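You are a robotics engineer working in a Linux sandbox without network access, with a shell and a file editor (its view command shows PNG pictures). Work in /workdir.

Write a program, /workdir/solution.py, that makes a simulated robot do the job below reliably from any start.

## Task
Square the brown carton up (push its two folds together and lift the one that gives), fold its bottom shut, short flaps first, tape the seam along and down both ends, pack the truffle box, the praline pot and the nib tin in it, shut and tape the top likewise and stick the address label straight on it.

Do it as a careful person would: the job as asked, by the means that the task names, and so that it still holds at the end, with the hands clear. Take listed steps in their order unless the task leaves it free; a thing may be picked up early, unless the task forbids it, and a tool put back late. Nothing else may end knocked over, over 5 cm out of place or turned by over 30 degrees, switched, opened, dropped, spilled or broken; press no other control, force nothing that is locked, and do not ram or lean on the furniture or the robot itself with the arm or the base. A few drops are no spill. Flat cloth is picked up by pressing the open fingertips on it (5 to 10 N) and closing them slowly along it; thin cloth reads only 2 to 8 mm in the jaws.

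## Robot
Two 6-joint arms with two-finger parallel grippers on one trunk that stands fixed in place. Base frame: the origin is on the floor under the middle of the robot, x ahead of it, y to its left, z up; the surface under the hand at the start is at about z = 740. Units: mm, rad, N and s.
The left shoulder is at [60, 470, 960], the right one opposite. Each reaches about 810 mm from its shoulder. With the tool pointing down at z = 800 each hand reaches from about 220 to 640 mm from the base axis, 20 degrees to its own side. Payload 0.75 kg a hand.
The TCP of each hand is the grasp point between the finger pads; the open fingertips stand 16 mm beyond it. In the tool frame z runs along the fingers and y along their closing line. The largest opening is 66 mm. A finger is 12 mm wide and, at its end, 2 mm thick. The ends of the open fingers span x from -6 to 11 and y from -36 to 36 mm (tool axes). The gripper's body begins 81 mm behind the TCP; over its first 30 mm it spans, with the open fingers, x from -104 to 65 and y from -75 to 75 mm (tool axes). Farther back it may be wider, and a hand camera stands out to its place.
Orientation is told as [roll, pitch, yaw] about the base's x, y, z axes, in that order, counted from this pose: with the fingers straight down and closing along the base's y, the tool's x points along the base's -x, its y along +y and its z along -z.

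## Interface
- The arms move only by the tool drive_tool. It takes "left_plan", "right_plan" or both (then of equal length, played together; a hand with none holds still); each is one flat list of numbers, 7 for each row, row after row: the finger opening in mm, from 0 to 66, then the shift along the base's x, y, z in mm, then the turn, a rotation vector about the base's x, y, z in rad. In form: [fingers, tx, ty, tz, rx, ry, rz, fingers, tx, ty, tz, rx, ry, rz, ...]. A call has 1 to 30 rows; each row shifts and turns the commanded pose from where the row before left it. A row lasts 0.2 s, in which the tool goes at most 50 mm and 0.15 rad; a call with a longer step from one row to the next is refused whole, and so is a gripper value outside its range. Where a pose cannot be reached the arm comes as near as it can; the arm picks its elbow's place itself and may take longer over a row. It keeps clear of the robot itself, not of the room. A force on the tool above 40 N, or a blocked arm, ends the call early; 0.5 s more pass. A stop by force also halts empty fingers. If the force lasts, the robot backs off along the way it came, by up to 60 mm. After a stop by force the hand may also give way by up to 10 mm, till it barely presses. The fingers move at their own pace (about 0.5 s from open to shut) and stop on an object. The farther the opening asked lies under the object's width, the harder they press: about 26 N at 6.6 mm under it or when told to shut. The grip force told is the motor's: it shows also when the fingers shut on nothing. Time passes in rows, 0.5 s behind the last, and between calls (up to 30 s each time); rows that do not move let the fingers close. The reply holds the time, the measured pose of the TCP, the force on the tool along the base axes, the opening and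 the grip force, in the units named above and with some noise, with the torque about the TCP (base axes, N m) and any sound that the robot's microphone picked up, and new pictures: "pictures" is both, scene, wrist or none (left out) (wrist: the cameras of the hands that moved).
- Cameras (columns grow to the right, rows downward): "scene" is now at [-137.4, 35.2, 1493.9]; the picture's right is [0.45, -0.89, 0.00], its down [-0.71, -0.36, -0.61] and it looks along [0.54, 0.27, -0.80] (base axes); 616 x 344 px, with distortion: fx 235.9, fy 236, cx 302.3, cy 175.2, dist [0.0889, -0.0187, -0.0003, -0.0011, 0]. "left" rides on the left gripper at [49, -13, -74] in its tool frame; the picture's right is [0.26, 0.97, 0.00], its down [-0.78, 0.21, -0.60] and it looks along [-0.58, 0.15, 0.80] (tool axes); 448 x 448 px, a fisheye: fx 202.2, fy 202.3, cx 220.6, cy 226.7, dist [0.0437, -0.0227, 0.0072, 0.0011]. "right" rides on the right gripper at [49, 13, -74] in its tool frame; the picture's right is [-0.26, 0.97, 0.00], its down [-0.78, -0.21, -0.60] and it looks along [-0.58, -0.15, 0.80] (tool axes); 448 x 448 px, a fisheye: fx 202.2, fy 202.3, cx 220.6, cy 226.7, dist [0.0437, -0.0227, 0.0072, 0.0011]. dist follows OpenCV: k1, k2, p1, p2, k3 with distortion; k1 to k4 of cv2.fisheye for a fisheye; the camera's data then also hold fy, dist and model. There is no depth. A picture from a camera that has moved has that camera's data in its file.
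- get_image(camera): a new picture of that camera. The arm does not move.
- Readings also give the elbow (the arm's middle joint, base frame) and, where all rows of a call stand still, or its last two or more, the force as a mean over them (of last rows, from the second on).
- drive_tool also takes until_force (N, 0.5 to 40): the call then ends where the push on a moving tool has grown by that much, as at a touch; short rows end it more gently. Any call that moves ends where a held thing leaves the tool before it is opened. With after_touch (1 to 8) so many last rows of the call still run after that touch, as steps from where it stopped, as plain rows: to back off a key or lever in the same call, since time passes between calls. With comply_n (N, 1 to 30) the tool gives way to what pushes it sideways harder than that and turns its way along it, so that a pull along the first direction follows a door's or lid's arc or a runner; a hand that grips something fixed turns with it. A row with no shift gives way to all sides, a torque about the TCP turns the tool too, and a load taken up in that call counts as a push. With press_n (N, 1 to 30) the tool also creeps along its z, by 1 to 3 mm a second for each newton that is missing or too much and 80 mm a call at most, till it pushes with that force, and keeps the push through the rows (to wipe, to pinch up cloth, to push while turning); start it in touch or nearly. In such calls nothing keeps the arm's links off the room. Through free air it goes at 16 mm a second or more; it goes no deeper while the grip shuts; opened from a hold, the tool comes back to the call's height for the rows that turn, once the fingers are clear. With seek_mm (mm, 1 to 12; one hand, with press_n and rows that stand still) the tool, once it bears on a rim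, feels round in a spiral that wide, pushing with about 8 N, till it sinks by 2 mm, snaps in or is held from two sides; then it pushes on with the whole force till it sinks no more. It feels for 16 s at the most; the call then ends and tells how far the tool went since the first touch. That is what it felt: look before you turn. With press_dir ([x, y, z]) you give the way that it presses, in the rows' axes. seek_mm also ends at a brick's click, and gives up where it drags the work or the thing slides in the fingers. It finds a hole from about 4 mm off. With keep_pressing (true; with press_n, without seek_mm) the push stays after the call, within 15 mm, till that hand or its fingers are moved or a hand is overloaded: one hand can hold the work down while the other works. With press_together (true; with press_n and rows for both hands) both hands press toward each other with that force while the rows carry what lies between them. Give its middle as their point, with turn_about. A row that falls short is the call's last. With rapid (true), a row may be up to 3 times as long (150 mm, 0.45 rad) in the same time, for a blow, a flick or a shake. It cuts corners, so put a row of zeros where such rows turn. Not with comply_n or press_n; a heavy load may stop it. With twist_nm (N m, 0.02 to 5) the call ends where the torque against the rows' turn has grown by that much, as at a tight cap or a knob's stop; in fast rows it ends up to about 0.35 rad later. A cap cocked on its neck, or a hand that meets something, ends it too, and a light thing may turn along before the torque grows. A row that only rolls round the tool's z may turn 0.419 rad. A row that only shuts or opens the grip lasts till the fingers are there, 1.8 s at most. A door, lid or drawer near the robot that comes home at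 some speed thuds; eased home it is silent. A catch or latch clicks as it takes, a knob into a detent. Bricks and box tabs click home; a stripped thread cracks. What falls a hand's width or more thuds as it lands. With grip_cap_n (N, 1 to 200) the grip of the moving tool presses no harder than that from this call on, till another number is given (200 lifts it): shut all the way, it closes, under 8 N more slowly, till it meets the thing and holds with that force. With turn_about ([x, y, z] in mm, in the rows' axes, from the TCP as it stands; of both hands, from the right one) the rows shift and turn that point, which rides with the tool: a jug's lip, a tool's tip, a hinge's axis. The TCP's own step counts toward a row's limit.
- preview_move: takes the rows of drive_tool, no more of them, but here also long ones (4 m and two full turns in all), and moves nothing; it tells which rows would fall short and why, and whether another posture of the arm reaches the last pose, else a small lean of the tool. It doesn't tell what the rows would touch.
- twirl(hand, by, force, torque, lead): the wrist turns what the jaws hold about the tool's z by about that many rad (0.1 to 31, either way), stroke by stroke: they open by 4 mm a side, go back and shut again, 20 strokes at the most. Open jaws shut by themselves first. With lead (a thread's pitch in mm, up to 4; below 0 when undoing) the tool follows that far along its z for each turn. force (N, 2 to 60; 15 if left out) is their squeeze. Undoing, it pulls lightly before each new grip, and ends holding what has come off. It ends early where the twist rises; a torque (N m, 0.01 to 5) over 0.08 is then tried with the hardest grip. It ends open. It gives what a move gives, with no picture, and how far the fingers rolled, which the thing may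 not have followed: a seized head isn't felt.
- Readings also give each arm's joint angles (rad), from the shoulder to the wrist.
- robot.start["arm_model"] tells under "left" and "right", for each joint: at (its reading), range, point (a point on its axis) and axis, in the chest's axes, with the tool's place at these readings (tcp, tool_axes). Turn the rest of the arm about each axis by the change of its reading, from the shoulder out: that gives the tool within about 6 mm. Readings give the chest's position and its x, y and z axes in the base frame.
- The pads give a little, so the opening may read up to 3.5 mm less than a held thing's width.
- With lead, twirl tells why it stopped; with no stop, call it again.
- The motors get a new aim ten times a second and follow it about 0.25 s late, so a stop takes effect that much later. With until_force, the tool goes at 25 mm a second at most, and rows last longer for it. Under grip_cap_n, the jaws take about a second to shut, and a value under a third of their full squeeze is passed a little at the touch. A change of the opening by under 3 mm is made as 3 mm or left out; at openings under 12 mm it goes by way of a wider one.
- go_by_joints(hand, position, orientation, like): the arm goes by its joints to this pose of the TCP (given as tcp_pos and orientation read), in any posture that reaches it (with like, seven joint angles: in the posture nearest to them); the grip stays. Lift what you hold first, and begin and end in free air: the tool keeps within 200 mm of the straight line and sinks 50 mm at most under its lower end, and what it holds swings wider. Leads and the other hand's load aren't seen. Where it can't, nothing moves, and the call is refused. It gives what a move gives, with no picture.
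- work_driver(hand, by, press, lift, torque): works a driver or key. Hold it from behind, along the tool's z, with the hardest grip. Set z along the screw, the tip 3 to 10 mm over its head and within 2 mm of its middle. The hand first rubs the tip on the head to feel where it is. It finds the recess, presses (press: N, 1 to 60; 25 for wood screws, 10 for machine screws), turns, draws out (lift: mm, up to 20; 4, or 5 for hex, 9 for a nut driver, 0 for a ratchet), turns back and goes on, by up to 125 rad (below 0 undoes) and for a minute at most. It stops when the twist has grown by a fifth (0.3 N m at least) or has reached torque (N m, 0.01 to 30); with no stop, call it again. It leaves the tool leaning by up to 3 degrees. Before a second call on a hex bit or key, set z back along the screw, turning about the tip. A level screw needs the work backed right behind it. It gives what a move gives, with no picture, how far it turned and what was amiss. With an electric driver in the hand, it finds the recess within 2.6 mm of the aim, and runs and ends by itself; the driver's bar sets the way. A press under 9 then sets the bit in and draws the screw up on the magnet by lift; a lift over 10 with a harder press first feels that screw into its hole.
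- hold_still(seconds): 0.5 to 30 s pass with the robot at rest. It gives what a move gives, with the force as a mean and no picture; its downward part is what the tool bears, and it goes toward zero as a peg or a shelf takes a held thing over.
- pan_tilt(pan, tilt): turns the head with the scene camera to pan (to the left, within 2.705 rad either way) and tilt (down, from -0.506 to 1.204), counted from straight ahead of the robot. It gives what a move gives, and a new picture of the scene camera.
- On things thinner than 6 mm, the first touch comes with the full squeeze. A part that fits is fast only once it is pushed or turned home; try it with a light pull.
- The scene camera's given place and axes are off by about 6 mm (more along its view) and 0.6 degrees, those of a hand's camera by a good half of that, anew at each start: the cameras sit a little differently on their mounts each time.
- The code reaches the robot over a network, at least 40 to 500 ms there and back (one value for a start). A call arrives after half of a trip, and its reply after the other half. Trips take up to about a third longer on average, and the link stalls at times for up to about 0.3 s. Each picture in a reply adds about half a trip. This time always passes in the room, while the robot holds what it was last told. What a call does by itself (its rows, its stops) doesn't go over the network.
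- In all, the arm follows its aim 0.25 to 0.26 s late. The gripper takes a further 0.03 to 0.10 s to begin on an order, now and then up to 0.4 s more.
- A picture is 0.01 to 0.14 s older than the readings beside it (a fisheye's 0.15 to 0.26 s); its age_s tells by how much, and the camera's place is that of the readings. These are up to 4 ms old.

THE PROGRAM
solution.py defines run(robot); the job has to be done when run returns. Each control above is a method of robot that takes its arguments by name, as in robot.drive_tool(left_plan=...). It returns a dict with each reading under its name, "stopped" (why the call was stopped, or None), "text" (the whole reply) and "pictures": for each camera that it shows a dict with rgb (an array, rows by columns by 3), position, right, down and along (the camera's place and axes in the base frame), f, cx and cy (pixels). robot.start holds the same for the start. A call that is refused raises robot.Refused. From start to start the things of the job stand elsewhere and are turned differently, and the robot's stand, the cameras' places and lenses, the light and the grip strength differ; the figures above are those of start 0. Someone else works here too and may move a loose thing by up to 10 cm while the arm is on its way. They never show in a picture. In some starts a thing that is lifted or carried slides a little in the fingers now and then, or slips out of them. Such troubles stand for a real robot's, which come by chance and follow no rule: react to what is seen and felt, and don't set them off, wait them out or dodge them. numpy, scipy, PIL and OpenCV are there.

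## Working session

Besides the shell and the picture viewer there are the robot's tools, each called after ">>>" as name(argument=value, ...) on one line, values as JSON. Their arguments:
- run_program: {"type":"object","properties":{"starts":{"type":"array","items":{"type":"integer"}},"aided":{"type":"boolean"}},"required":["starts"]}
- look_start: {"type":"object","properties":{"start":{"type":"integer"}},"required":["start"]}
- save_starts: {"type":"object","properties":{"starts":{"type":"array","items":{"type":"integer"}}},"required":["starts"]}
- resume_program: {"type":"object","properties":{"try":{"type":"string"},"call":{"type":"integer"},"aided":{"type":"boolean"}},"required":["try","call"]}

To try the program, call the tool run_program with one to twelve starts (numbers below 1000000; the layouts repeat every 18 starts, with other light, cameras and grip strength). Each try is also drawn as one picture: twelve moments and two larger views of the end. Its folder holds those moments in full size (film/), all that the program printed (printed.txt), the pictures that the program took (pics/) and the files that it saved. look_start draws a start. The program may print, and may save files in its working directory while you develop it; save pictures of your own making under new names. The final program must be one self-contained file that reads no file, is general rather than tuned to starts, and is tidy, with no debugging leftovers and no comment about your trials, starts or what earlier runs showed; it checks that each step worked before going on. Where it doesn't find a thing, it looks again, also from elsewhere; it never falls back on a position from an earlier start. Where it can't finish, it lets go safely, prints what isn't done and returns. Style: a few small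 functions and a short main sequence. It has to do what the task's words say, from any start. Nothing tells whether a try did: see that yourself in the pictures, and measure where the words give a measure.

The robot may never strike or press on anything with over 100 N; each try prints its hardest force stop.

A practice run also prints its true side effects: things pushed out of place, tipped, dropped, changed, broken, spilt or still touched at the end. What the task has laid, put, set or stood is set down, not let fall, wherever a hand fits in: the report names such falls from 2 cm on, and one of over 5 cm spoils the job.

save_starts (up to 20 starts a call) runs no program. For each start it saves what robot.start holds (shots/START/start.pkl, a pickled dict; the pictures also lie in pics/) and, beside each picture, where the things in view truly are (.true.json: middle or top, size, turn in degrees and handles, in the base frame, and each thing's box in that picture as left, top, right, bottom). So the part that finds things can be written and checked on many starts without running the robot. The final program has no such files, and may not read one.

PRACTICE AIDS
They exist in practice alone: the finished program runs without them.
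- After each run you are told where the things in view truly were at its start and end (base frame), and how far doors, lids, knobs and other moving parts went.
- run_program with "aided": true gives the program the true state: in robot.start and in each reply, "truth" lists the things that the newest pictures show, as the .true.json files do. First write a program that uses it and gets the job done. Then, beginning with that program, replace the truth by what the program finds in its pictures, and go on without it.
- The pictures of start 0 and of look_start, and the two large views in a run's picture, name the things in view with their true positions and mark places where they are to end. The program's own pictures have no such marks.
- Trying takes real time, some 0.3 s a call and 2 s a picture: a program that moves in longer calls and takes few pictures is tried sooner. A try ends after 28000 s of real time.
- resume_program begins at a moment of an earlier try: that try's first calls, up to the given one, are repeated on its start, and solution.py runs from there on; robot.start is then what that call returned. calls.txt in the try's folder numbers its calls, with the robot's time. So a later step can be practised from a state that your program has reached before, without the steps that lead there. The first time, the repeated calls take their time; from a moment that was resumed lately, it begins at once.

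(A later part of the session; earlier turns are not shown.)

```bash
cd /workdir && cat fin/5_setup.py
```

```text
# ---------------------------------------------------------------- getting to know the scene and the arms

def survey(cell):
    cell.robot.pan_tilt(pan=0.0, tilt=0.95)
    for arm in cell.arms:
        arm.park()
    cell.find(cell.carton)


def viewpoints(arm, carton, random):
    """Poses from which the hand's camera sees the flat carton, with the wrist in all kinds of postures."""
    corners, aims = np.vstack(carton.solids()), []
    while len(aims) < 9:
        p = carton.pose[0] + random.uniform((-220, -200, 130), (150, 200, 270)) - Y * 60 * HANDS[arm.hand]
        aim = Aim(p, lean(*random.uniform((-180, 0, -180), (180, 85, 180))), 66)
        rays, roll = unit((corners - p) @ aim.R - vec(49, 0, -74)), abs(inverse(arm.hand, p, aim.R)[3])
        in_view = (rays @ vec(-0.58, -0.15 * HANDS[arm.hand], 0.8) > 0.5) & (rays[:, 0] > -0.4)
        if (in_view.mean() > 0.6 and np.digitize(roll, (0.8, 1.8)) == len(aims) % 3 and arm.ease(aim) > 20
                and p[0] < 640 and (p - aim.R[:, 2] * HAND)[0] > 200 and arm.points(aim)[:, 2].min() > 870):
            aims.append(aim)
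    return sorted(aims, key=lambda aim: inverse(arm.hand, aim.p, aim.R)[3])


def calibrate(cell):
    """The flat carton serves as the pattern from which the cameras' mounts and the joints' offsets are learned."""
    carton, views = cell.carton, []
    for calibration in cell.calibrations.values():
        calibration[:] = 0
    cell.track(carton)
    for arm in cell.arms:
        for aim in viewpoints(arm, carton, cell.random):
            arm.travel(aim, floor=880)
            cell.wait(0.5)
            views.append(cell.look(arm.hand))
        arm.park()
    views.append(cell.look("scene"))
    unknowns = [(calibration, np.zeros(17), CAMERA_SPREAD if camera == "scene" else ARM_SPREAD)
                for camera, calibration in cell.calibrations.items()]
    shares = adjust(views, carton, unknowns + [(carton.place, carton.place.copy(), carton.spread)], (30, 20, 10, 5, 3, 2, 2))
    require(shares.min() > 0.6, "the pictures of the carton do not agree")
    cell.edge = views[-1].table_edge()
    for thing in cell.others:
        cell.find(thing)


# ---------------------------------------------------------------- squaring the carton up and standing it on end

def left_fold(place):
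    return vec(*place[:2], TABLE + 4) + level(place[2]) * (110 + 75 * np.cos(rad(place[3])))


def right_fold(fold, yaw, corner):
    return fold - level(yaw) * (220 + 150 * np.cos(rad(corner))) + Z * 150 * np.sin(rad(corner))


def opening_room(cell, place):
    """The room that the hands have beside the folds of the flat carton at a place."""
    fold, along, yaw = left_fold(place), level(place[2]), place[2]
    return min(cell.left.ease(tips(fold + along * 14 - Z * 4, lean(yaw + 180, 2)), cell.others),
               cell.right.ease(tips(right_fold(fold, yaw, 0) - along * 12 + Z * 4, lean(yaw, 26)), cell.others))


def drag_into_place(cell):
    """Slides the flat carton under the fingertips to where both hands have room at its folds. It only turns while it slides."""
    right, carton = cell.right, cell.carton
    target = max(grid(range(380, 431, 10), range(-230, -149, 10), (86, 90, 94, 98), [2]),
                 key=lambda place: min(opening_room(cell, place), 25) - norm((place[:3] - (405, -170, 90)) * (1, 0.5, 3)) / 15)
    for tolerance in (14, 18, 24, 30):
        cell.track(carton)
        if norm((carton.place - target)[:3] * (1, 1, 3)) < tolerance and opening_room(cell, carton.place) > 3:
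            return

        def on(place, height, force=0):
            return tips(vec(*place[:2], TABLE + 11 + height), lean(place[2] - 90, 5), 66, -Z * force)

        right.travel(on(carton.place, 50), floor=880)
        if cell.track(carton) > 8:
            continue
        right.move(on(carton.place, 6), step=12)
        right.move(on(carton.place, 0, 12), step=2, trim=0)
        strokes = np.linspace(carton.place, target, 3 + 2 * round(abs(target - carton.place)[2] / 7))
        strokes[1::2, :2] -= 20 * (len(strokes) > 3)
        right.move([on(place, 0, 12) for place in strokes[1:]], step=8, swing=0.04, trim=0)
        right.move([on(target, 2), on(target, 60)], step=10)
        carton.place[:3] = target[:3]
        right.park()
    raise Trouble("the flat carton does not slide into place")


def square_up(cell):
    """The left fingers stop the one fold while the right ones push and lift the other."""
    left, right, carton = cell.left, cell.right, cell.carton
    if carton.place[3] > 87:
        return
    if carton.place[3] < 8:
        drag_into_place(cell)
    fold, yaw, opened = left_fold(carton.place), carton.place[2], carton.place[3] - 2
    along = level(yaw)

    def stop(gap, height, tilt=2, force=0):
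        return tips(fold + along * gap + Z * height, lean(yaw + 180, max(tilt, opened - 44)), 66, -Z * force)

    def lift(corner, bite, height):
        return tips(right_fold(fold, yaw, max(corner, opened)) + along * bite + Z * height, lean(yaw, 26), 66)

    left.travel(stop(15, 90), floor=880)
    right.travel(lift(0, -12, 80), floor=880)
    require(cell.track(carton) < 6, "the carton has moved")
    cell.both(stop(14, 12), lift(0, -12, 14), step=12)
    cell.both(stop(13, 2), lift(0, -12, 4), step=4)
    left.move(stop(13, -4, force=12), step=2, trim=0)
    right.move(lift(0, 26, 4), step=5, trim=0)
    right.move([lift(corner, 30 - corner / 5, -3) for corner in (8, 16, 25, 42)], step=6, trim=0)
    for share, corner, tilt in ((0, 44, 2), (0.3, 52, 7), (0.55, 60, 14), (0.75, 75, 32), (0.95, 90, 45), (1, 102, 50)):
        shift = share * (fold[1] + 115)
        cell.both(stop(8 - shift, 3, tilt), lift(corner, 18 - corner / 7 - shift, -2), step=6, trim=0)
    carton.place[:], carton.spread[3] = (*(fold - along * (shift + 95))[:2], yaw, 101), 10
    cell.track(carton)
    require(carton.place[3] > 80, "the carton has not opened")
    left.move([stop(gap - shift, height, tilt) for gap, height, tilt in ((35, 15, 48), (70, 100, 35), (70, 190, 40))], trim=0)
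    overbend(cell)


def overbend(cell):
    """Presses the opened carton on to its creases' end, so that it springs back to just square."""
    left, right, carton = cell.left, cell.right, cell.carton
    fold, yaw, opened = left_fold(carton.place), *carton.place[2:]

    def on_roof(corner, gap, force=0):
        return tips(right_fold(fold, yaw, corner) + level(yaw) * 185 + Z * gap, lean(yaw + 200, 50), 66, -Z * force)

    def on_fold(corner, bite=4, height=0):
        return tips(right_fold(fold, yaw, corner) + level(yaw) * bite + Z * height, lean(yaw, 26), 66)

    left.move(on_roof(opened, 35))
    left.move(on_roof(opened, 16), step=6)
    left.move(on_roof(opened, 7, 3), step=3, trim=0)
    corners = (108, 116, 124, 130, 135)
    cell.both([on_roof(corner, 7, 4) for corner in corners], [on_fold(corner, 0) for corner in corners], step=6, trim=0)
    cell.wait(8)
    left.move(on_roof(130, 50), step=10, trim=0)
    left.park()
    right.move([on_fold(corner, 4, 5) for corner in (128, 115, 100, 85, 75)] + [on_fold(75, -40, 45)], step=8, trim=0)
    carton.place[:] = *(fold - level(yaw) * 110)[:2], yaw, 90
    cell.track(carton)
    require(87 < carton.place[3] < 98, "the carton has not stayed square")


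WORK_PLACE = vec(391, -161, 127.5, 90)  # only close to here can both hands reach all over the upturned carton


def stand_on_end(cell):
    """Pinches the long wall that lies on top, or the same wall of a carton that has swung round, and stands the carton bottom up."""
    right, carton = cell.right, cell.carton

    def at(back, height, pitch):
        pivot, out, _ = carton.flap("near", 0, LOWER)
        return Aim(pivot + out * back + Z * height, turn(np.cross(out, Z) * rad(pitch)) @ frame(-out, -Z))

    def over(place, height):
        far = level(place[2] - 90)
        return Aim(vec(*place[:2], TABLE + 177 + height) + far * 77, frame(-Z, -far))

    if not carton.standing:
        square_up(cell)
        come_to(cell, lambda: {right: at(100, 110, 30)._replace(opening=60)})
        right.move(at(104, 24, 14), step=20)
        right.move([at(50, 14, 5), at(5, 0, 0)], step=10)
        way = [at(5, 80, 15), at(-25, 130, 50), over(WORK_PLACE, 40)]
    elif abs(carton.place[2] - WORK_PLACE[2]) > 10:
        come_to(cell, lambda: {right: over(carton.place, 98)._replace(opening=44)})
        right.move(over(carton.place, 0), step=10)
        way = [over(carton.place, 20), over(WORK_PLACE, 20)]
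    else:
        return
    right.grip(0)
    require(1 < right.width < 8, "the carton's wall is not between the fingers")
    right.holding = carton
    right.move(way, swing=0.08, trim=0)
    right.move(over(WORK_PLACE, 15), step=10)
    right.move(over(WORK_PLACE, 0), step=4, trim=0)
    right.holding = None
    carton.place[:], carton.standing = WORK_PLACE, True
    right.grip(40)
    right.park(floor=carton.rim)
    cell.track(carton)
```

```bash
cd /workdir && cat fin/6_close.py
```

```text
# ---------------------------------------------------------------- folding the flaps

LONG_FLAP = {"left": "far", "right": "near"}


def on_flap(carton, wall, radius, angle, gap, tilt, opening, skew=0, aside=0, force=0):
    """Fingertips on the outside of a flap that is folded by `angle`, `radius` from its crease."""
    pivot, span, normal = carton.flap(wall, angle)
    point = pivot + span * radius + normal * gap + carton.wall(wall)[2] * aside
    return tips(point, lean(heading(-carton.wall(wall)[1]) + skew, tilt), opening, -normal * force)


def on_long_flap(carton, hand, angle, gap=6, aside=25):
    force = 4 * min(1, angle / 22) * (gap <= 6)
    return on_flap(carton, LONG_FLAP[hand], 66 - angle / 8, angle, gap, 50, 0, 45 - 5 * HANDS[hand], aside, force)


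def fold_short_flaps(cell):
    """Both hands push at once, with the fingertips square enough to the flaps to keep the carton from giving way sideways."""
    carton = cell.carton

    def at(radius, angle, gap, tilt=47):
        return {arm: on_flap(carton, arm.hand, radius, angle, gap, tilt, 60) for arm in cell.arms}

    come_to(cell, lambda: at(65, 0, 28, 67))
    cell.move(at(60, 0, 15, 67))
    for radius, angle, tilt in ((60, 10, 67), (59, 30, 57), (56, 50, 47), (50, 70, 47), (45, 93, 47)):
        cell.move(at(radius, angle, 7, tilt), step=6, swing=0.07, hold=1)
    cell.wait(2)
    for angle, gap in ((65, 10), (35, 14), (30, 35)):
        cell.move(at(55, angle, gap), step=10, hold=0, trim=0)
    carton.fold(HANDS, 54)


def crease(cell, wall):
    """Squeezes a short flap against its wall from above, so that it stays level when it is let go."""
    right, carton = cell.right, cell.carton

    def astride(opening, height, gap):
        pivot, _, out = carton.flap(wall, 0)
        return tips(pivot - out * (opening / 2 - 2 - gap) + Z * height, frame(-Z, out * -HANDS[wall]), opening)

    come_to(cell, lambda: {right: astride(58, 65, 10)})
    right.move(astride(58, 0, 10), step=6, hold=1)
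    right.move(astride(58, -27, 10), step=5)
    right.move(astride(50, -27, 2), step=5)
    right.move(astride(22, -27, 0), step=4, hold=6, trim=0)
    require(right.width < 30, f"the {wall} short flap does not give way")
    cell.wait(4)
    right.move(astride(54, -27, 6), step=5, trim=0)
    right.move(astride(54, 70, 6), step=12, hold=0, trim=0)
    carton.fold([wall], 88)


def push_long_flaps(cell, arms, angles, aside=25):
    for angle in angles:
        cell.move({arm: on_long_flap(cell.carton, arm.hand, angle, aside=aside) for arm in arms}, step=5, hold=1, trim=0.4)


def release_long_flaps(cell):
    carton = cell.carton
    cell.wait(6)
    cell.move({arm: [on_long_flap(carton, arm.hand, angle, 10) for angle in (70, 50, 35)] for arm in cell.arms}, step=10, trim=0)
    for arm in cell.arms:
        arm.park(floor=carton.rim)
    carton.fold(WALLS, 88)
    carton.fold(LONG_FLAP.values(), 52)
    cell.track(carton, flaps=LONG_FLAP.values())
    require(min(carton.flaps[wall, UPPER] for wall in WALLS) > 38, "a long flap has not folded")


def fold_long_flaps(cell):
    carton = cell.carton
    come_to(cell, lambda: {arm: on_long_flap(carton, arm.hand, 0, 28) for arm in cell.arms[::-1]})
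    for gap in (18, 8):
        cell.move({arm: on_long_flap(carton, arm.hand, 0, gap) for arm in cell.arms}, step=6)
    push_long_flaps(cell, cell.arms, range(8, 90, 8))
    release_long_flaps(cell)


def fold_bottom(cell):
    if cell.carton.flaps["near", UPPER] < 25:
        stand_on_end(cell)
        centre(cell)
        fold_short_flaps(cell)
        cell.left.park(floor=cell.carton.rim)
        for wall in HANDS:
            crease(cell, wall)
    fold_long_flaps(cell)


def fold_top(cell):
    """The pots leave no room to crease the left short flap, so it is held down till the near long flap covers it."""
    left, right, carton = cell.left, cell.right, cell.carton

    def on_left_flap(radius, angle, gap, force=0):
        return on_flap(carton, "left", radius, angle, gap, 44, 0, aside=-36, force=force)

    if carton.flaps["near", UPPER] > 25:
        return fold_long_flaps(cell)
    fold_short_flaps(cell)
    left.move(on_left_flap(60, 30, 45))
    crease(cell, "right")
    come_to(cell, lambda: {right: on_long_flap(carton, "right", 0, 28, 60)})
    right.move(on_long_flap(carton, "right", 0, 12, 60), step=8)
    left.move(on_left_flap(40, 50, 10), step=8, hold=1)
    for angle in (65, 80, 90):
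        left.move(on_left_flap(40, angle, 6, (angle - 50) / 8), step=4, trim=0.4)
    left.move(on_left_flap(36, 98, 5, 12), step=3, trim=0)
    left.bear_down(20)
    push_long_flaps(cell, [right], range(8, 90, 8), 60)
    right.move(on_flap(carton, "near", 64, 88, 6, 50, 0, 40, force=4), step=6, trim=0.4)
    right.move(on_flap(carton, "near", 64, 90, 4, 50, 0, 40, force=10), trim=0)
    right.bear_down(17)
    left.shift(Z * 12 + level(carton.place[2]) * 25, push=NO_PUSH, step=6, hold=0, trim=0)
    left.shift(Z * 50 + level(carton.place[2]) * 60, step=12, hold=0)
    carton.fold(("left", "near"), 88)
    come_to(cell, lambda: {left: on_long_flap(carton, "left", 0, 28)})
    left.move(on_long_flap(carton, "left", 0, 10), step=8)
    push_long_flaps(cell, [left], range(8, 90, 8))
    release_long_flaps(cell)


# ---------------------------------------------------------------- taping

def handle_grasp(pitch, skew=0):
    """The tool's axes in the gun's, with the fingers across the handle and pointing `pitch` degrees towards the nose."""
    return yawed(skew) @ frame(X * np.sin(rad(pitch)) - Z * np.cos(rad(pitch)), -Y)


def take_gun(cell):
    """Once lifted, the gun swings till its handle rests against the hand, and the camera sees the red hub of its roll."""
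    right, lying = cell.right, cell.gun
    grasps = [Held(right, lying, GUN_GRIP, handle_grasp(pitch, skew), 50) for skew in (0, -4, 4, -8, 8) for pitch in (44, 37, 30)]
    gun = pick_up(cell, lying, lambda: max(grasps, key=lambda grasp: min(6, grasp.ease(lying.place, (), (0, 75)))), cell.carton.rim, 200)
    gun.R, gun.slack, gun.colour, gun.parts = handle_grasp(53), 0, "hub", [ring(GUN_ROLL + Z * 25.5, 37)]
    right.push_point = gun.in_tool(GUN_ROLL)
    right.shift(Z * 60, push=Z * 4, step=8, hold=3, trim=0)
    require(check_hold(cell, gun), "the tape gun does not sit in the hand as it should")
    return gun


def hold_down(cell, along, far, skew, opening):
    """The left fingertips come down on the long flaps and keep them and the carton in place."""
    R = lean(cell.carton.place[2] + 180 + skew, 50)
    cell.left.move(tips(cell.carton.top(along, far, 38), R, opening), step=10, hold=1)
    cell.left.move([tips(cell.carton.top(along, far, up), R, push=-Z * force) for up, force in ((22, 2), (10, 5), (4, 9))], step=4, trim=0)


def run_tape(cell, gun):
    """Up the right wall, along the seam and down the left wall, steered by where the roller is seen to be."""
    left, right, carton = cell.left, cell.right, cell.carton
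    t = level(carton.place[2])
    steady = copy(gun)

    def aim(along, up, rake):
        return steady.aim(GUN_ROLLER, carton.top(along, 0, up), frame(np.cross(Z, t), -t) @ yawed(-rake))

    def roll(*way, against=NO_PUSH, force=0, gain=0.8, step=5, swing=0.05, hold=2):
        pressing = {"press_n": force, "press_dir": against.tolist()} if force else {}
        right.move([aim(*stop) for stop in way], step=step, swing=swing, hold=hold, trim=0, **pressing)
        check_hold(cell, gun)
        error = gun.at(GUN_ROLLER) - carton.top(way[-1][0], 0, way[-1][1])
        require(norm(error) < 45, "the tape gun has left its path")
        right.error[:3] = gain * (error - against * (against @ error))
        return way[-1][1] + error[2]

    right.travel(aim(-170, 25, 50), floor=carton.top()[2] + 60)
    require(check_hold(cell, gun), "the tape gun does not sit in the hand as it should")
    steady.slip = gun.slip.copy()
    roll((-164, 10, 50))
    roll((-149, -32, 52), step=15)
    roll((-132, -38, 52))
    roll((-128, -38, 52), against=t, force=4, hold=28)
    roll((-126, -12, 50), against=t, force=4, step=3)
    roll((-126, 14, 46), step=3, gain=1)
    roll((-104, 16, 0), swing=0.08)
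    roll((-102, 13, 0), against=-Z, force=2, hold=24)
    for along, rake in ((-70, -8), (-30, -12)):
        roll((along, 12, rake), against=-Z, force=1.5)
    left.shift(Z * 45 + t * 30, push=NO_PUSH, step=8, hold=0, trim=0)
    hold_down(cell, 60, 58, -45, 0)
    for along in (20, 70, 96):
        roll((along, 12, -12), against=-Z, force=1.5)
    roll((98, 32, -12), gain=1)
    roll((118, 18, -52), swing=0.08)
    roll((130, 14, -52), (131, -2, -52))
    roll((126, -2, -52), against=-t, force=4, hold=14)
    for up in (-10, -18, -25, -31, -35):
        if roll((126, up, -52), against=-t, force=4, step=3) < -30:
            break
    for along, rake in ((126, -42), (126, -34), (129, -26)):
        roll((along, -35, rake), against=t)
    for along, up in ((150, -30), (155, -25), (155, 40)):
        roll((along, up, -26), step=8, gain=1)
    right.travel(aim(-164, 100, 10), floor=carton.top()[2] + 110)
    left.shift(Z * 45, push=NO_PUSH, step=8, trim=0)
    left.park()


def is_taped(view, carton, spots):
    """Whether the (along, up) spots on the seam's line are warmer in colour than the card on both sides."""
    rgb = sample(view.rgb, view.project(np.array([[carton.top(along, far, up) for far in (0, -42, 42)] for along, up in spots])))
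    warmth = np.log(rgb[..., 0] / rgb[..., 2])
    return (warmth[:, 0] - warmth[:, 1:].min(1) > 0.2).all()


def check_tape(cell):
    carton = cell.carton
    cell.track(carton, flaps=LONG_FLAP.values())
    require(min(carton.flaps[wall, UPPER] for wall in WALLS) > 68, "the long flaps have come open")
    carton.fold(WALLS, 90)
    require(is_taped(cell.look("scene"), carton, grid(range(-95, 96, 10), [0])), "the tape does not cover the seam")
    for arm in cell.arms:
        side = HANDS[arm.hand]
        arm.travel(Aim(carton.top(-190 * side, 0, 30), lean(carton.place[2] + 97 - 97 * side, 40), 66), floor=carton.top()[2] + 30)
        taped = is_taped(cell.look(arm.hand), carton, grid([-114 * side], (-10, -20, -30)))
        arm.park()
        require(taped, f"the tape does not run down the {arm.hand} end")


def tape_seam(cell):
    left, carton = cell.left, cell.carton
    centre(cell)
    gun = take_gun(cell)
    come_to(cell, lambda: {left: tips(carton.top(8, 0, 60), lean(carton.place[2] + 180, 50), 66)})
    hold_down(cell, 8, 0, 0, 66)
    carton.fold(WALLS, 90)
    cell.track(carton)
    run_tape(cell, gun)
    aside = 0 if carton.flaps["far", LOWER] > 45 else -60  # out of the way till the carton has been turned over
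    put_back(cell, gun, carton.top()[2] + 50, aside - cell.gun_aside)
    cell.gun_aside = aside
    check_tape(cell)


# ---------------------------------------------------------------- carrying the carton between both hands

def between_hands(cell, p, yaw, tilt=82, roll=0, gap=0, force=9):
    """The left fingertips are a pivot on one end wall; the right ones press on the other and can roll the carton round."""
    t = level(yaw)
    spin, pivot = turn(-t * rad(roll)), lean(yaw + 184, 77, -55)
    driver = spin @ lean(yaw, tilt if roll < 90 else 180 - tilt, 180)
    return {cell.left: tips(p + t * (114 + gap) - spin @ Z * 11, pivot, 0, -t * force),
            cell.right: tips(p - t * (114 + gap + 6 * np.cos(rad(tilt))) - driver @ X * 2, driver, 50, t * force)}


def carry(cell, *stops, step=4, swing=0.03, trim=0, hold=1):
    poses = [between_hands(cell, *stop) for stop in stops]
    cell.move({arm: [pose[arm] for pose in poses] for arm in cell.arms}, step=step, swing=swing, trim=trim, hold=hold)


def clamp(cell, depth):
    """Presses on both end walls, `depth` under the top, and lifts the carton a little."""
    carton = cell.carton
    come_to(cell, lambda: between_hands(cell, carton.top(up=35 - depth), carton.place[2], gap=32, force=0))
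    for gap, force in ((20, 0), (6, 0), (0, 0), (0, 4.5), (0, 9)):
        carry(cell, (carton.top(up=gap * 0.7 - depth), carton.place[2], 82, 0, gap, force), step=3 + gap / 4, trim=0.8 * (gap > 0), hold=2)
    carry(cell, (carton.top(up=15 - depth), carton.place[2]), hold=0)


def unclamp(cell, place, height, roll):
    end = vec(*place[:2], TABLE + height)
    carry(cell, (end + Z * 20, place[2], 82, roll), (end, place[2], 82, roll))
    for force in (4.5, 0):
        carry(cell, (end, place[2], 82, roll, 0, force), hold=2)
    carry(cell, (end + Z * 10, place[2], 80, roll, 20, 0), step=6, swing=0.08)
    carry(cell, (end + Z * 150, place[2], 65, roll, 45, 0), step=20, swing=0.08)
    cell.carton.place[:] = place
    for arm in cell.arms:
        arm.park()


def centre(cell):
    """Brings the upturned carton back to its work place if it has wandered."""
    if cell.carton.flaps["far", LOWER] < 45 and norm((cell.carton.place - WORK_PLACE)[:3] * (1, 1, 3)) > 18:
        clamp(cell, 30)
        unclamp(cell, WORK_PLACE, 145, 0)
        cell.track(cell.carton)


def turn_over(cell):
    carton, high = cell.carton, vec(390, -155, 895)
    if carton.flaps["far", LOWER] > 45:
        return
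    centre(cell)
    clamp(cell, 75)
    carry(cell, (high, 122, 90))
    carry(cell, *[(high, 122, 90, roll) for roll in range(20, 181, 20)], swing=0.12)
    for wall in WALLS:
        carton.flaps[wall, LOWER][0], carton.flaps[wall, UPPER][0] = 90, 0
    unclamp(cell, vec(390, -168, 125, 90), 76, 180)
    cell.track(carton)
```

```bash
cd /workdir && cat fin/7_pack.py fin/8_label.py fin/9_main.py
```

```text
# ---------------------------------------------------------------- packing

# Where each thing goes, counted from the carton's middle, and how the right hand holds it to clear the flaps.
Slot = namedtuple("Slot", "along far heading tilt ahead squeeze top")
SLOTS = {"truffle box": Slot(-20, 0, -90, 28, 28, 12, "red"), "praline pot": Slot(33, 32, -90, 22, 0, 16, "gold"),
         "nib tin": Slot(33, -32, 80, 22, 0, 16, "steel")}


def best_grasp(arm, good, place, obstacles, tilts, aheads):
    """The roomiest grasp near the top of a thing, and its room. `ahead` counts from the middle, the way the fingers are tipped."""
    options = []
    for tilt, ahead, azimuth in grid(tilts, aheads, range(0, 360, 20 if good.round else 180)):
        grip = level(azimuth) * ahead + Z * (good.size[2] - (10 if good.round else 4))
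        grasp = Held(arm, good, grip, lean(azimuth, tilt), min(66, 2 * good.size[1] + 13))
        room = min(30, grasp.ease(place, obstacles), grasp.ease(place, (), [90]))
        options.append((min(room, 15) + room / 4 - abs(ahead) / 9 - abs(tilt - 20) / 20, grasp, room))
    return max(options, key=lambda option: option[0])[1:]


def packing_grasp(cell, good, place, obstacles):
    slot = SLOTS[good.name]
    return best_grasp(cell.right, good, place, obstacles, [slot.tilt], [slot.ahead])


def free_room(cell, good, place, obstacles):
    outline = good.bulk[-1] * FLAT @ yawed(place[2]).T + vec(*place[:2], TABLE)
    outline = np.vstack([outline * share + np.roll(outline, 4, 0) * (1 - share) for share in (0.25, 0.5, 0.75, 1)])
    return min(outline[:, 0].min() - cell.edge + 15, *[distance(thing, outline) for thing in obstacles])


def handover_place(cell, held, obstacles):
    """A free place where the left hand can leave a thing and the right hand can take it."""
    good, options = held.thing, [(-np.inf, None)]
    for place in grid(range(310, 560, 20), range(-20, 140, 20), [0] if good.round else range(0, 180, 15)):
        room = free_room(cell, good, place, obstacles) + 5
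        room = min(room, packing_grasp(cell, good, place, obstacles)[1]) if room > 12 else 0
        for turned in place + grid([0], [0], range(0, 360, 30 if good.round else 180)) if room > 5 else ():
            options.append((min(room, held.ease(turned, obstacles, (0, 95))) - norm((turned - good.place)[:2]) / 100, turned))
    room, place = max(options, key=lambda option: option[0])
    require(room > 0, f"there is no room to hand the {good.name} over")
    return place


def lift_clear(cell, held, obstacles):
    """Lifts a thing up and away from its neighbours."""
    good = held.thing
    away = max(np.vstack([0 * Z, ring(0 * Z, 20)]), key=lambda shift: min(15, free_room(cell, good, good.place + shift, obstacles)))
    held.arm.move([held.over(good.place, 8), held.over(good.place + away, 25), held.over(good.place + away, 90)], step=10)
    check_hold(cell, held)


def neighbours(cell, good):
    return [thing for thing in (cell.carton, *cell.others) if thing is not good]


def hand_over(cell, held, obstacles):
    set_down(cell, held, handover_place(cell, held, obstacles), 830, hover=95)
    held.arm.park(floor=cell.carton.rim)
    cell.track(held.thing)


def stand_up(cell, good, lying):
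    """Takes a toppled thing from its lid's side, so that a quarter turn stands it on its base."""
    obstacles = neighbours(cell, good)
    grasps = [Held(arm, lying, vec(14, 0, 29), turn(X * rad(aside)) @ lean(180, tilt, roll), 66) for arm in cell.arms for aside in (0, -20, 20)
              for tilt, roll in ((45, 0), (45, 180), (35, 0), (33, 180), (55, 0), (22, 180))]
    held = pick_up(cell, lying, lambda: max(grasps, key=lambda grasp: min(10, grasp.ease(lying.place, obstacles, (0, 90)))), cell.carton.rim, 16)
    lift_clear(cell, held, obstacles)
    good.place[:2] = lying.place[:2]
    held.arm.holding = Held(held.arm, good, vec(-2, 0, good.size[2] / 2 + 14), ON_SIDE.T @ held.R, 66)
    hand_over(cell, held.arm.holding, obstacles)


def recover(cell, good):
    """Looks closely at a round thing that may have been dropped or knocked over, and stands it up if it has."""
    def likeliest(camera, spots):
        view = cell.look(camera)
        merits = {guess: min(1, search(view, guess, spots, guess.yaws)) * colour_score(view, guess) for guess in (deepcopy(good), toppled(good))}
        return max(merits.items(), key=lambda option: option[1])

    place = likeliest("scene", ALL_OVER)[0].place
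    aims = [(arm, Aim(vec(*place[:2], TABLE + 170), lean(azimuth, 25), 66)) for arm in cell.arms for azimuth in range(-60, 61, 30)]
    arm, aim = max(aims, key=lambda option: option[0].ease(option[1], [cell.carton]))
    if arm.ease(aim, [cell.carton]) < 0:
        return
    arm.travel(aim, floor=cell.carton.rim)
    found, merit = likeliest(arm.hand, around(place))
    arm.park(floor=cell.carton.rim)
    if merit > 0.25 and not found.round:
        stand_up(cell, good, found)


def stow(cell, good):
    """The left hand brings a thing within the reach of the right one, which stands it in the carton."""
    carton, slot, obstacles = cell.carton, SLOTS[good.name], neighbours(cell, good)

    def left_grasp():
        return best_grasp(cell.left, good, good.place, obstacles, range(0, 49, 12), [0] if good.round else (0, -22, 22, -45, 45))[0]

    def right_grasp():
        grasp, room = packing_grasp(cell, good, good.place, obstacles)
        require(room > 0, f"the {good.name} is out of the right hand's reach")
        return grasp

    if packing_grasp(cell, good, good.place, obstacles)[1] < 12:
        held = pick_up(cell, good, left_grasp, 890, slot.squeeze)
        lift_clear(cell, held, obstacles)
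        hand_over(cell, held, obstacles)
    held = pick_up(cell, good, right_grasp, carton.rim, slot.squeeze)
    lift_clear(cell, held, obstacles)
    cell.track(carton)
    place = vec(*carton.top(slot.along, slot.far)[:2], carton.place[2] + slot.heading - heading(held.R[:, 2]))
    set_down(cell, held, place, carton.rim - 5, hover=195, height=8)


def pack_next(cell):
    """A thing that has slipped out of the fingers is stood up again, unless it has landed in the carton."""
    right, carton, good = cell.right, cell.carton, cell.goods[0]
    slot = SLOTS[good.name]
    cell.track(carton)
    if cell.retrying and good.round:
        recover(cell, good)
    for thing in cell.goods[::-1]:
        seen = manages(cell, cell.track, thing)
    if seen and distance(carton, good.at(Z[None])) > 0:
        stow(cell, good)
    right.travel(Aim(carton.top(slot.along, slot.far, 165), lean(carton.place[2] + slot.heading, slot.tilt), 66), carton.rim)
    spots = [carton.top(slot.along + along, slot.far + far, -35) for along, far in grid(range(-30, 31, 6), range(-30, 31, 6))]
    require(cell.look("right").shows(slot.top, np.array(spots)[:, None] + ring(0 * Z, 6)).max() > 0.6, f"the {good.name} is not in the carton")
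    right.park(floor=carton.rim)
    cell.goods.remove(good)
# ---------------------------------------------------------------- the label

def label_pinch(point, yaw, tilt, skew, opening=None):
    """The fingers lie above and below a label that points towards `yaw`, and come from `skew` degrees aside."""
    return Aim(point, yawed(yaw) @ turn(Y * rad(90 - tilt)) @ lean(skew, 90, 90), opening)


def laying(carton, skew, along, up, tilt):
    return label_pinch(carton.top(along, 30, up), carton.place[2] + 180, tilt, skew)


def take_label(cell):
    """Pinches the label where it overhangs its feeder and draws it off. Returns the skew of the pinch."""
    left, label, carton = cell.left, cell.label, cell.carton

    def pinch(skew, back, up=0, away=0):
        point = label.at(vec(-55 - away, 0, 77 + up) - level(skew) * back)
        return label_pinch(point, label.place[2], 72, skew, 24 * (away == 0))

    def room(skew):
        aims = [pinch(skew, 0), pinch(skew, 50), pinch(skew, 0, 50, 90)]
        return min(10, *[left.ease(aim, [carton]) for aim in aims],
                   *[left.ease(laying(carton, skew, *stop)) for stop in ((50, 80, 72), (55, 13, 64), (110, 40, 64))])

    cell.track(label)
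    skew = max(sorted(range(-45, 31, 5), key=abs), key=room)
    left.travel(pinch(skew, 50, 25), floor=880)
    require(cell.track(label, "left") < 15, "the label has moved")
    left.move(pinch(skew, 26), step=10)
    left.move(pinch(skew, 0), step=5)
    left.grip(0, grip_cap_n=200)
    left.move([pinch(skew, 0, up, away) for up, away in ((4, 15), (12, 45), (50, 90))], step=5, trim=0)
    left.shift(Z * 60, step=10)
    require(cell.look("scene").shows("white", label.at(label.patches["white"])) < 0.5, "the label is still on its feeder")
    cell.label_taken = True
    return skew


def lay_label(cell):
    """The left hand lowers the label till its drooping end lies on the far long flap; the right one presses it on."""
    left, right, carton = cell.left, cell.right, cell.carton

    def press(along, up, force=0):
        return tips(carton.top(along, 30, up), lean(carton.place[2], 28), 44, -Z * force)

    skew = take_label(cell)
    cell.track(carton)
    left.travel(laying(carton, skew, 60, 125, 72), floor=975)
    come_to(cell, lambda: {right: press(-80, 70)})
    left.move(laying(carton, skew, 44, 80, 72))
    for stop in ((44, 62, 72), (46, 48, 72), (52, 32, 70), (55, 20, 66), (55, 13, 64)):
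        left.move(laying(carton, skew, *stop), step=5)
    for along in (-44, -15, 15, 45):
        right.move(press(along, 14), step=8)
        right.move(press(along, 4, 7), step=3, hold=3, trim=0)
        right.move(press(along, 16), step=4, hold=0, trim=0)
        if along == -15:
            left.grip(10)
            left.move([laying(carton, skew, *stop) for stop in ((70, 18, 64), (100, 30, 64))], step=4, trim=0)
            left.shift(Z * 60)
            left.park(floor=900)
    right.park(floor=900)




def stick_label(cell):
    carton, stuck = cell.carton, address_label(100)
    if not cell.label_taken:
        lay_label(cell)
    cell.track(carton)
    stuck.place[:] = *carton.top(0, 30)[:2], carton.place[2]
    require(fit(cell.look("scene"), stuck) > 0.4, "the label does not lie flat on the carton")
    require(abs(stuck.place[2] - carton.place[2]) < 6, "the label is not straight")
# ---------------------------------------------------------------- the job

STEPS = [("finding the carton", survey), ("calibrating the arms", calibrate), ("squaring the carton up", square_up),
         ("standing it bottom up", stand_on_end), ("folding the bottom", fold_bottom), ("taping the bottom", tape_seam),
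         ("turning it over", turn_over), ("packing the truffle box", pack_next), ("packing the praline pot", pack_next),
         ("packing the nib tin", pack_next), ("folding the top", fold_top), ("taping the top", tape_seam),
         ("sticking the label on", stick_label)]


def manages(cell, action, *arguments, **options):
    with suppress(Trouble, cell.robot.Refused):
        action(*arguments, **options)
        return True
    return False


def stand_back(cell):
    """Takes the free hands out of the way and puts back what is held. Returns whether both hands are empty."""
    for arm in sorted(cell.arms[::-1], key=lambda arm: arm.holding is not None):
        loaded = isinstance(arm.holding, Held) and arm.width > 15
        arm.error[:3] = (arm.pose.p - arm.goal.p) * (loaded or not arm.push.any())
        if loaded and not any(manages(cell, put_back, cell, arm.holding, cell.carton.rim + 40 * tries, checked=False) or not arm.holding
                              for tries in range(3)):
            return False
        arm.holding, arm.push_point = None, 0 * Z
        manages(cell, arm.move, arm.pose._replace(opening=min(66, arm.width + 30), push=NO_PUSH), trim=0, grip_cap_n=200)
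        manages(cell, arm.park, floor=cell.carton.rim)
    return True


def take_stock(cell):
    """Measures the carton afresh, whatever its corners and its flaps have done."""
    carton, view = cell.carton, cell.look("scene")
    options = [(fit(view, carton) + 0.1, carton)]
    lying = [(corner, 0, 0, 0) for corner in range(2, 103, 20)]
    standing = [(90, 0, 0, 0), (90, 70, 0, 0), (90, 88, 52, 0), (90, 88, 52, 52), (90, 90, 90, 90)]
    for corner, short, near, far in standing if carton.standing else lying:
        guess = deepcopy(carton)
        guess.place[3], guess.spread[3] = corner, 10 * (corner > 2)
        for wall, angle in zip(WALLS, (short, short, near, far)):
            guess.fold([wall], angle)
        options.append((search(view, guess, around(carton.place), carton.yaws), guess))
    cell.carton = max(options, key=lambda option: option[0])[1]


def attempt(cell, name, step):
    for tries in range(4):
        try:
            cell.retrying = tries > 0
            if cell.retrying:
                take_stock(cell)
            step(cell)
            return True
        except (Trouble, cell.robot.Refused) as trouble:
            print(f"Trouble with {name}: {trouble}.")
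            if not stand_back(cell):
                break
    return False


def run(robot):
    cell = Cell(robot)
    for number, (name, step) in enumerate(STEPS):
        if not attempt(cell, name, step):
            print("Not done: " + ", ".join(name for name, _ in STEPS[number:]) + ".")
            return
```

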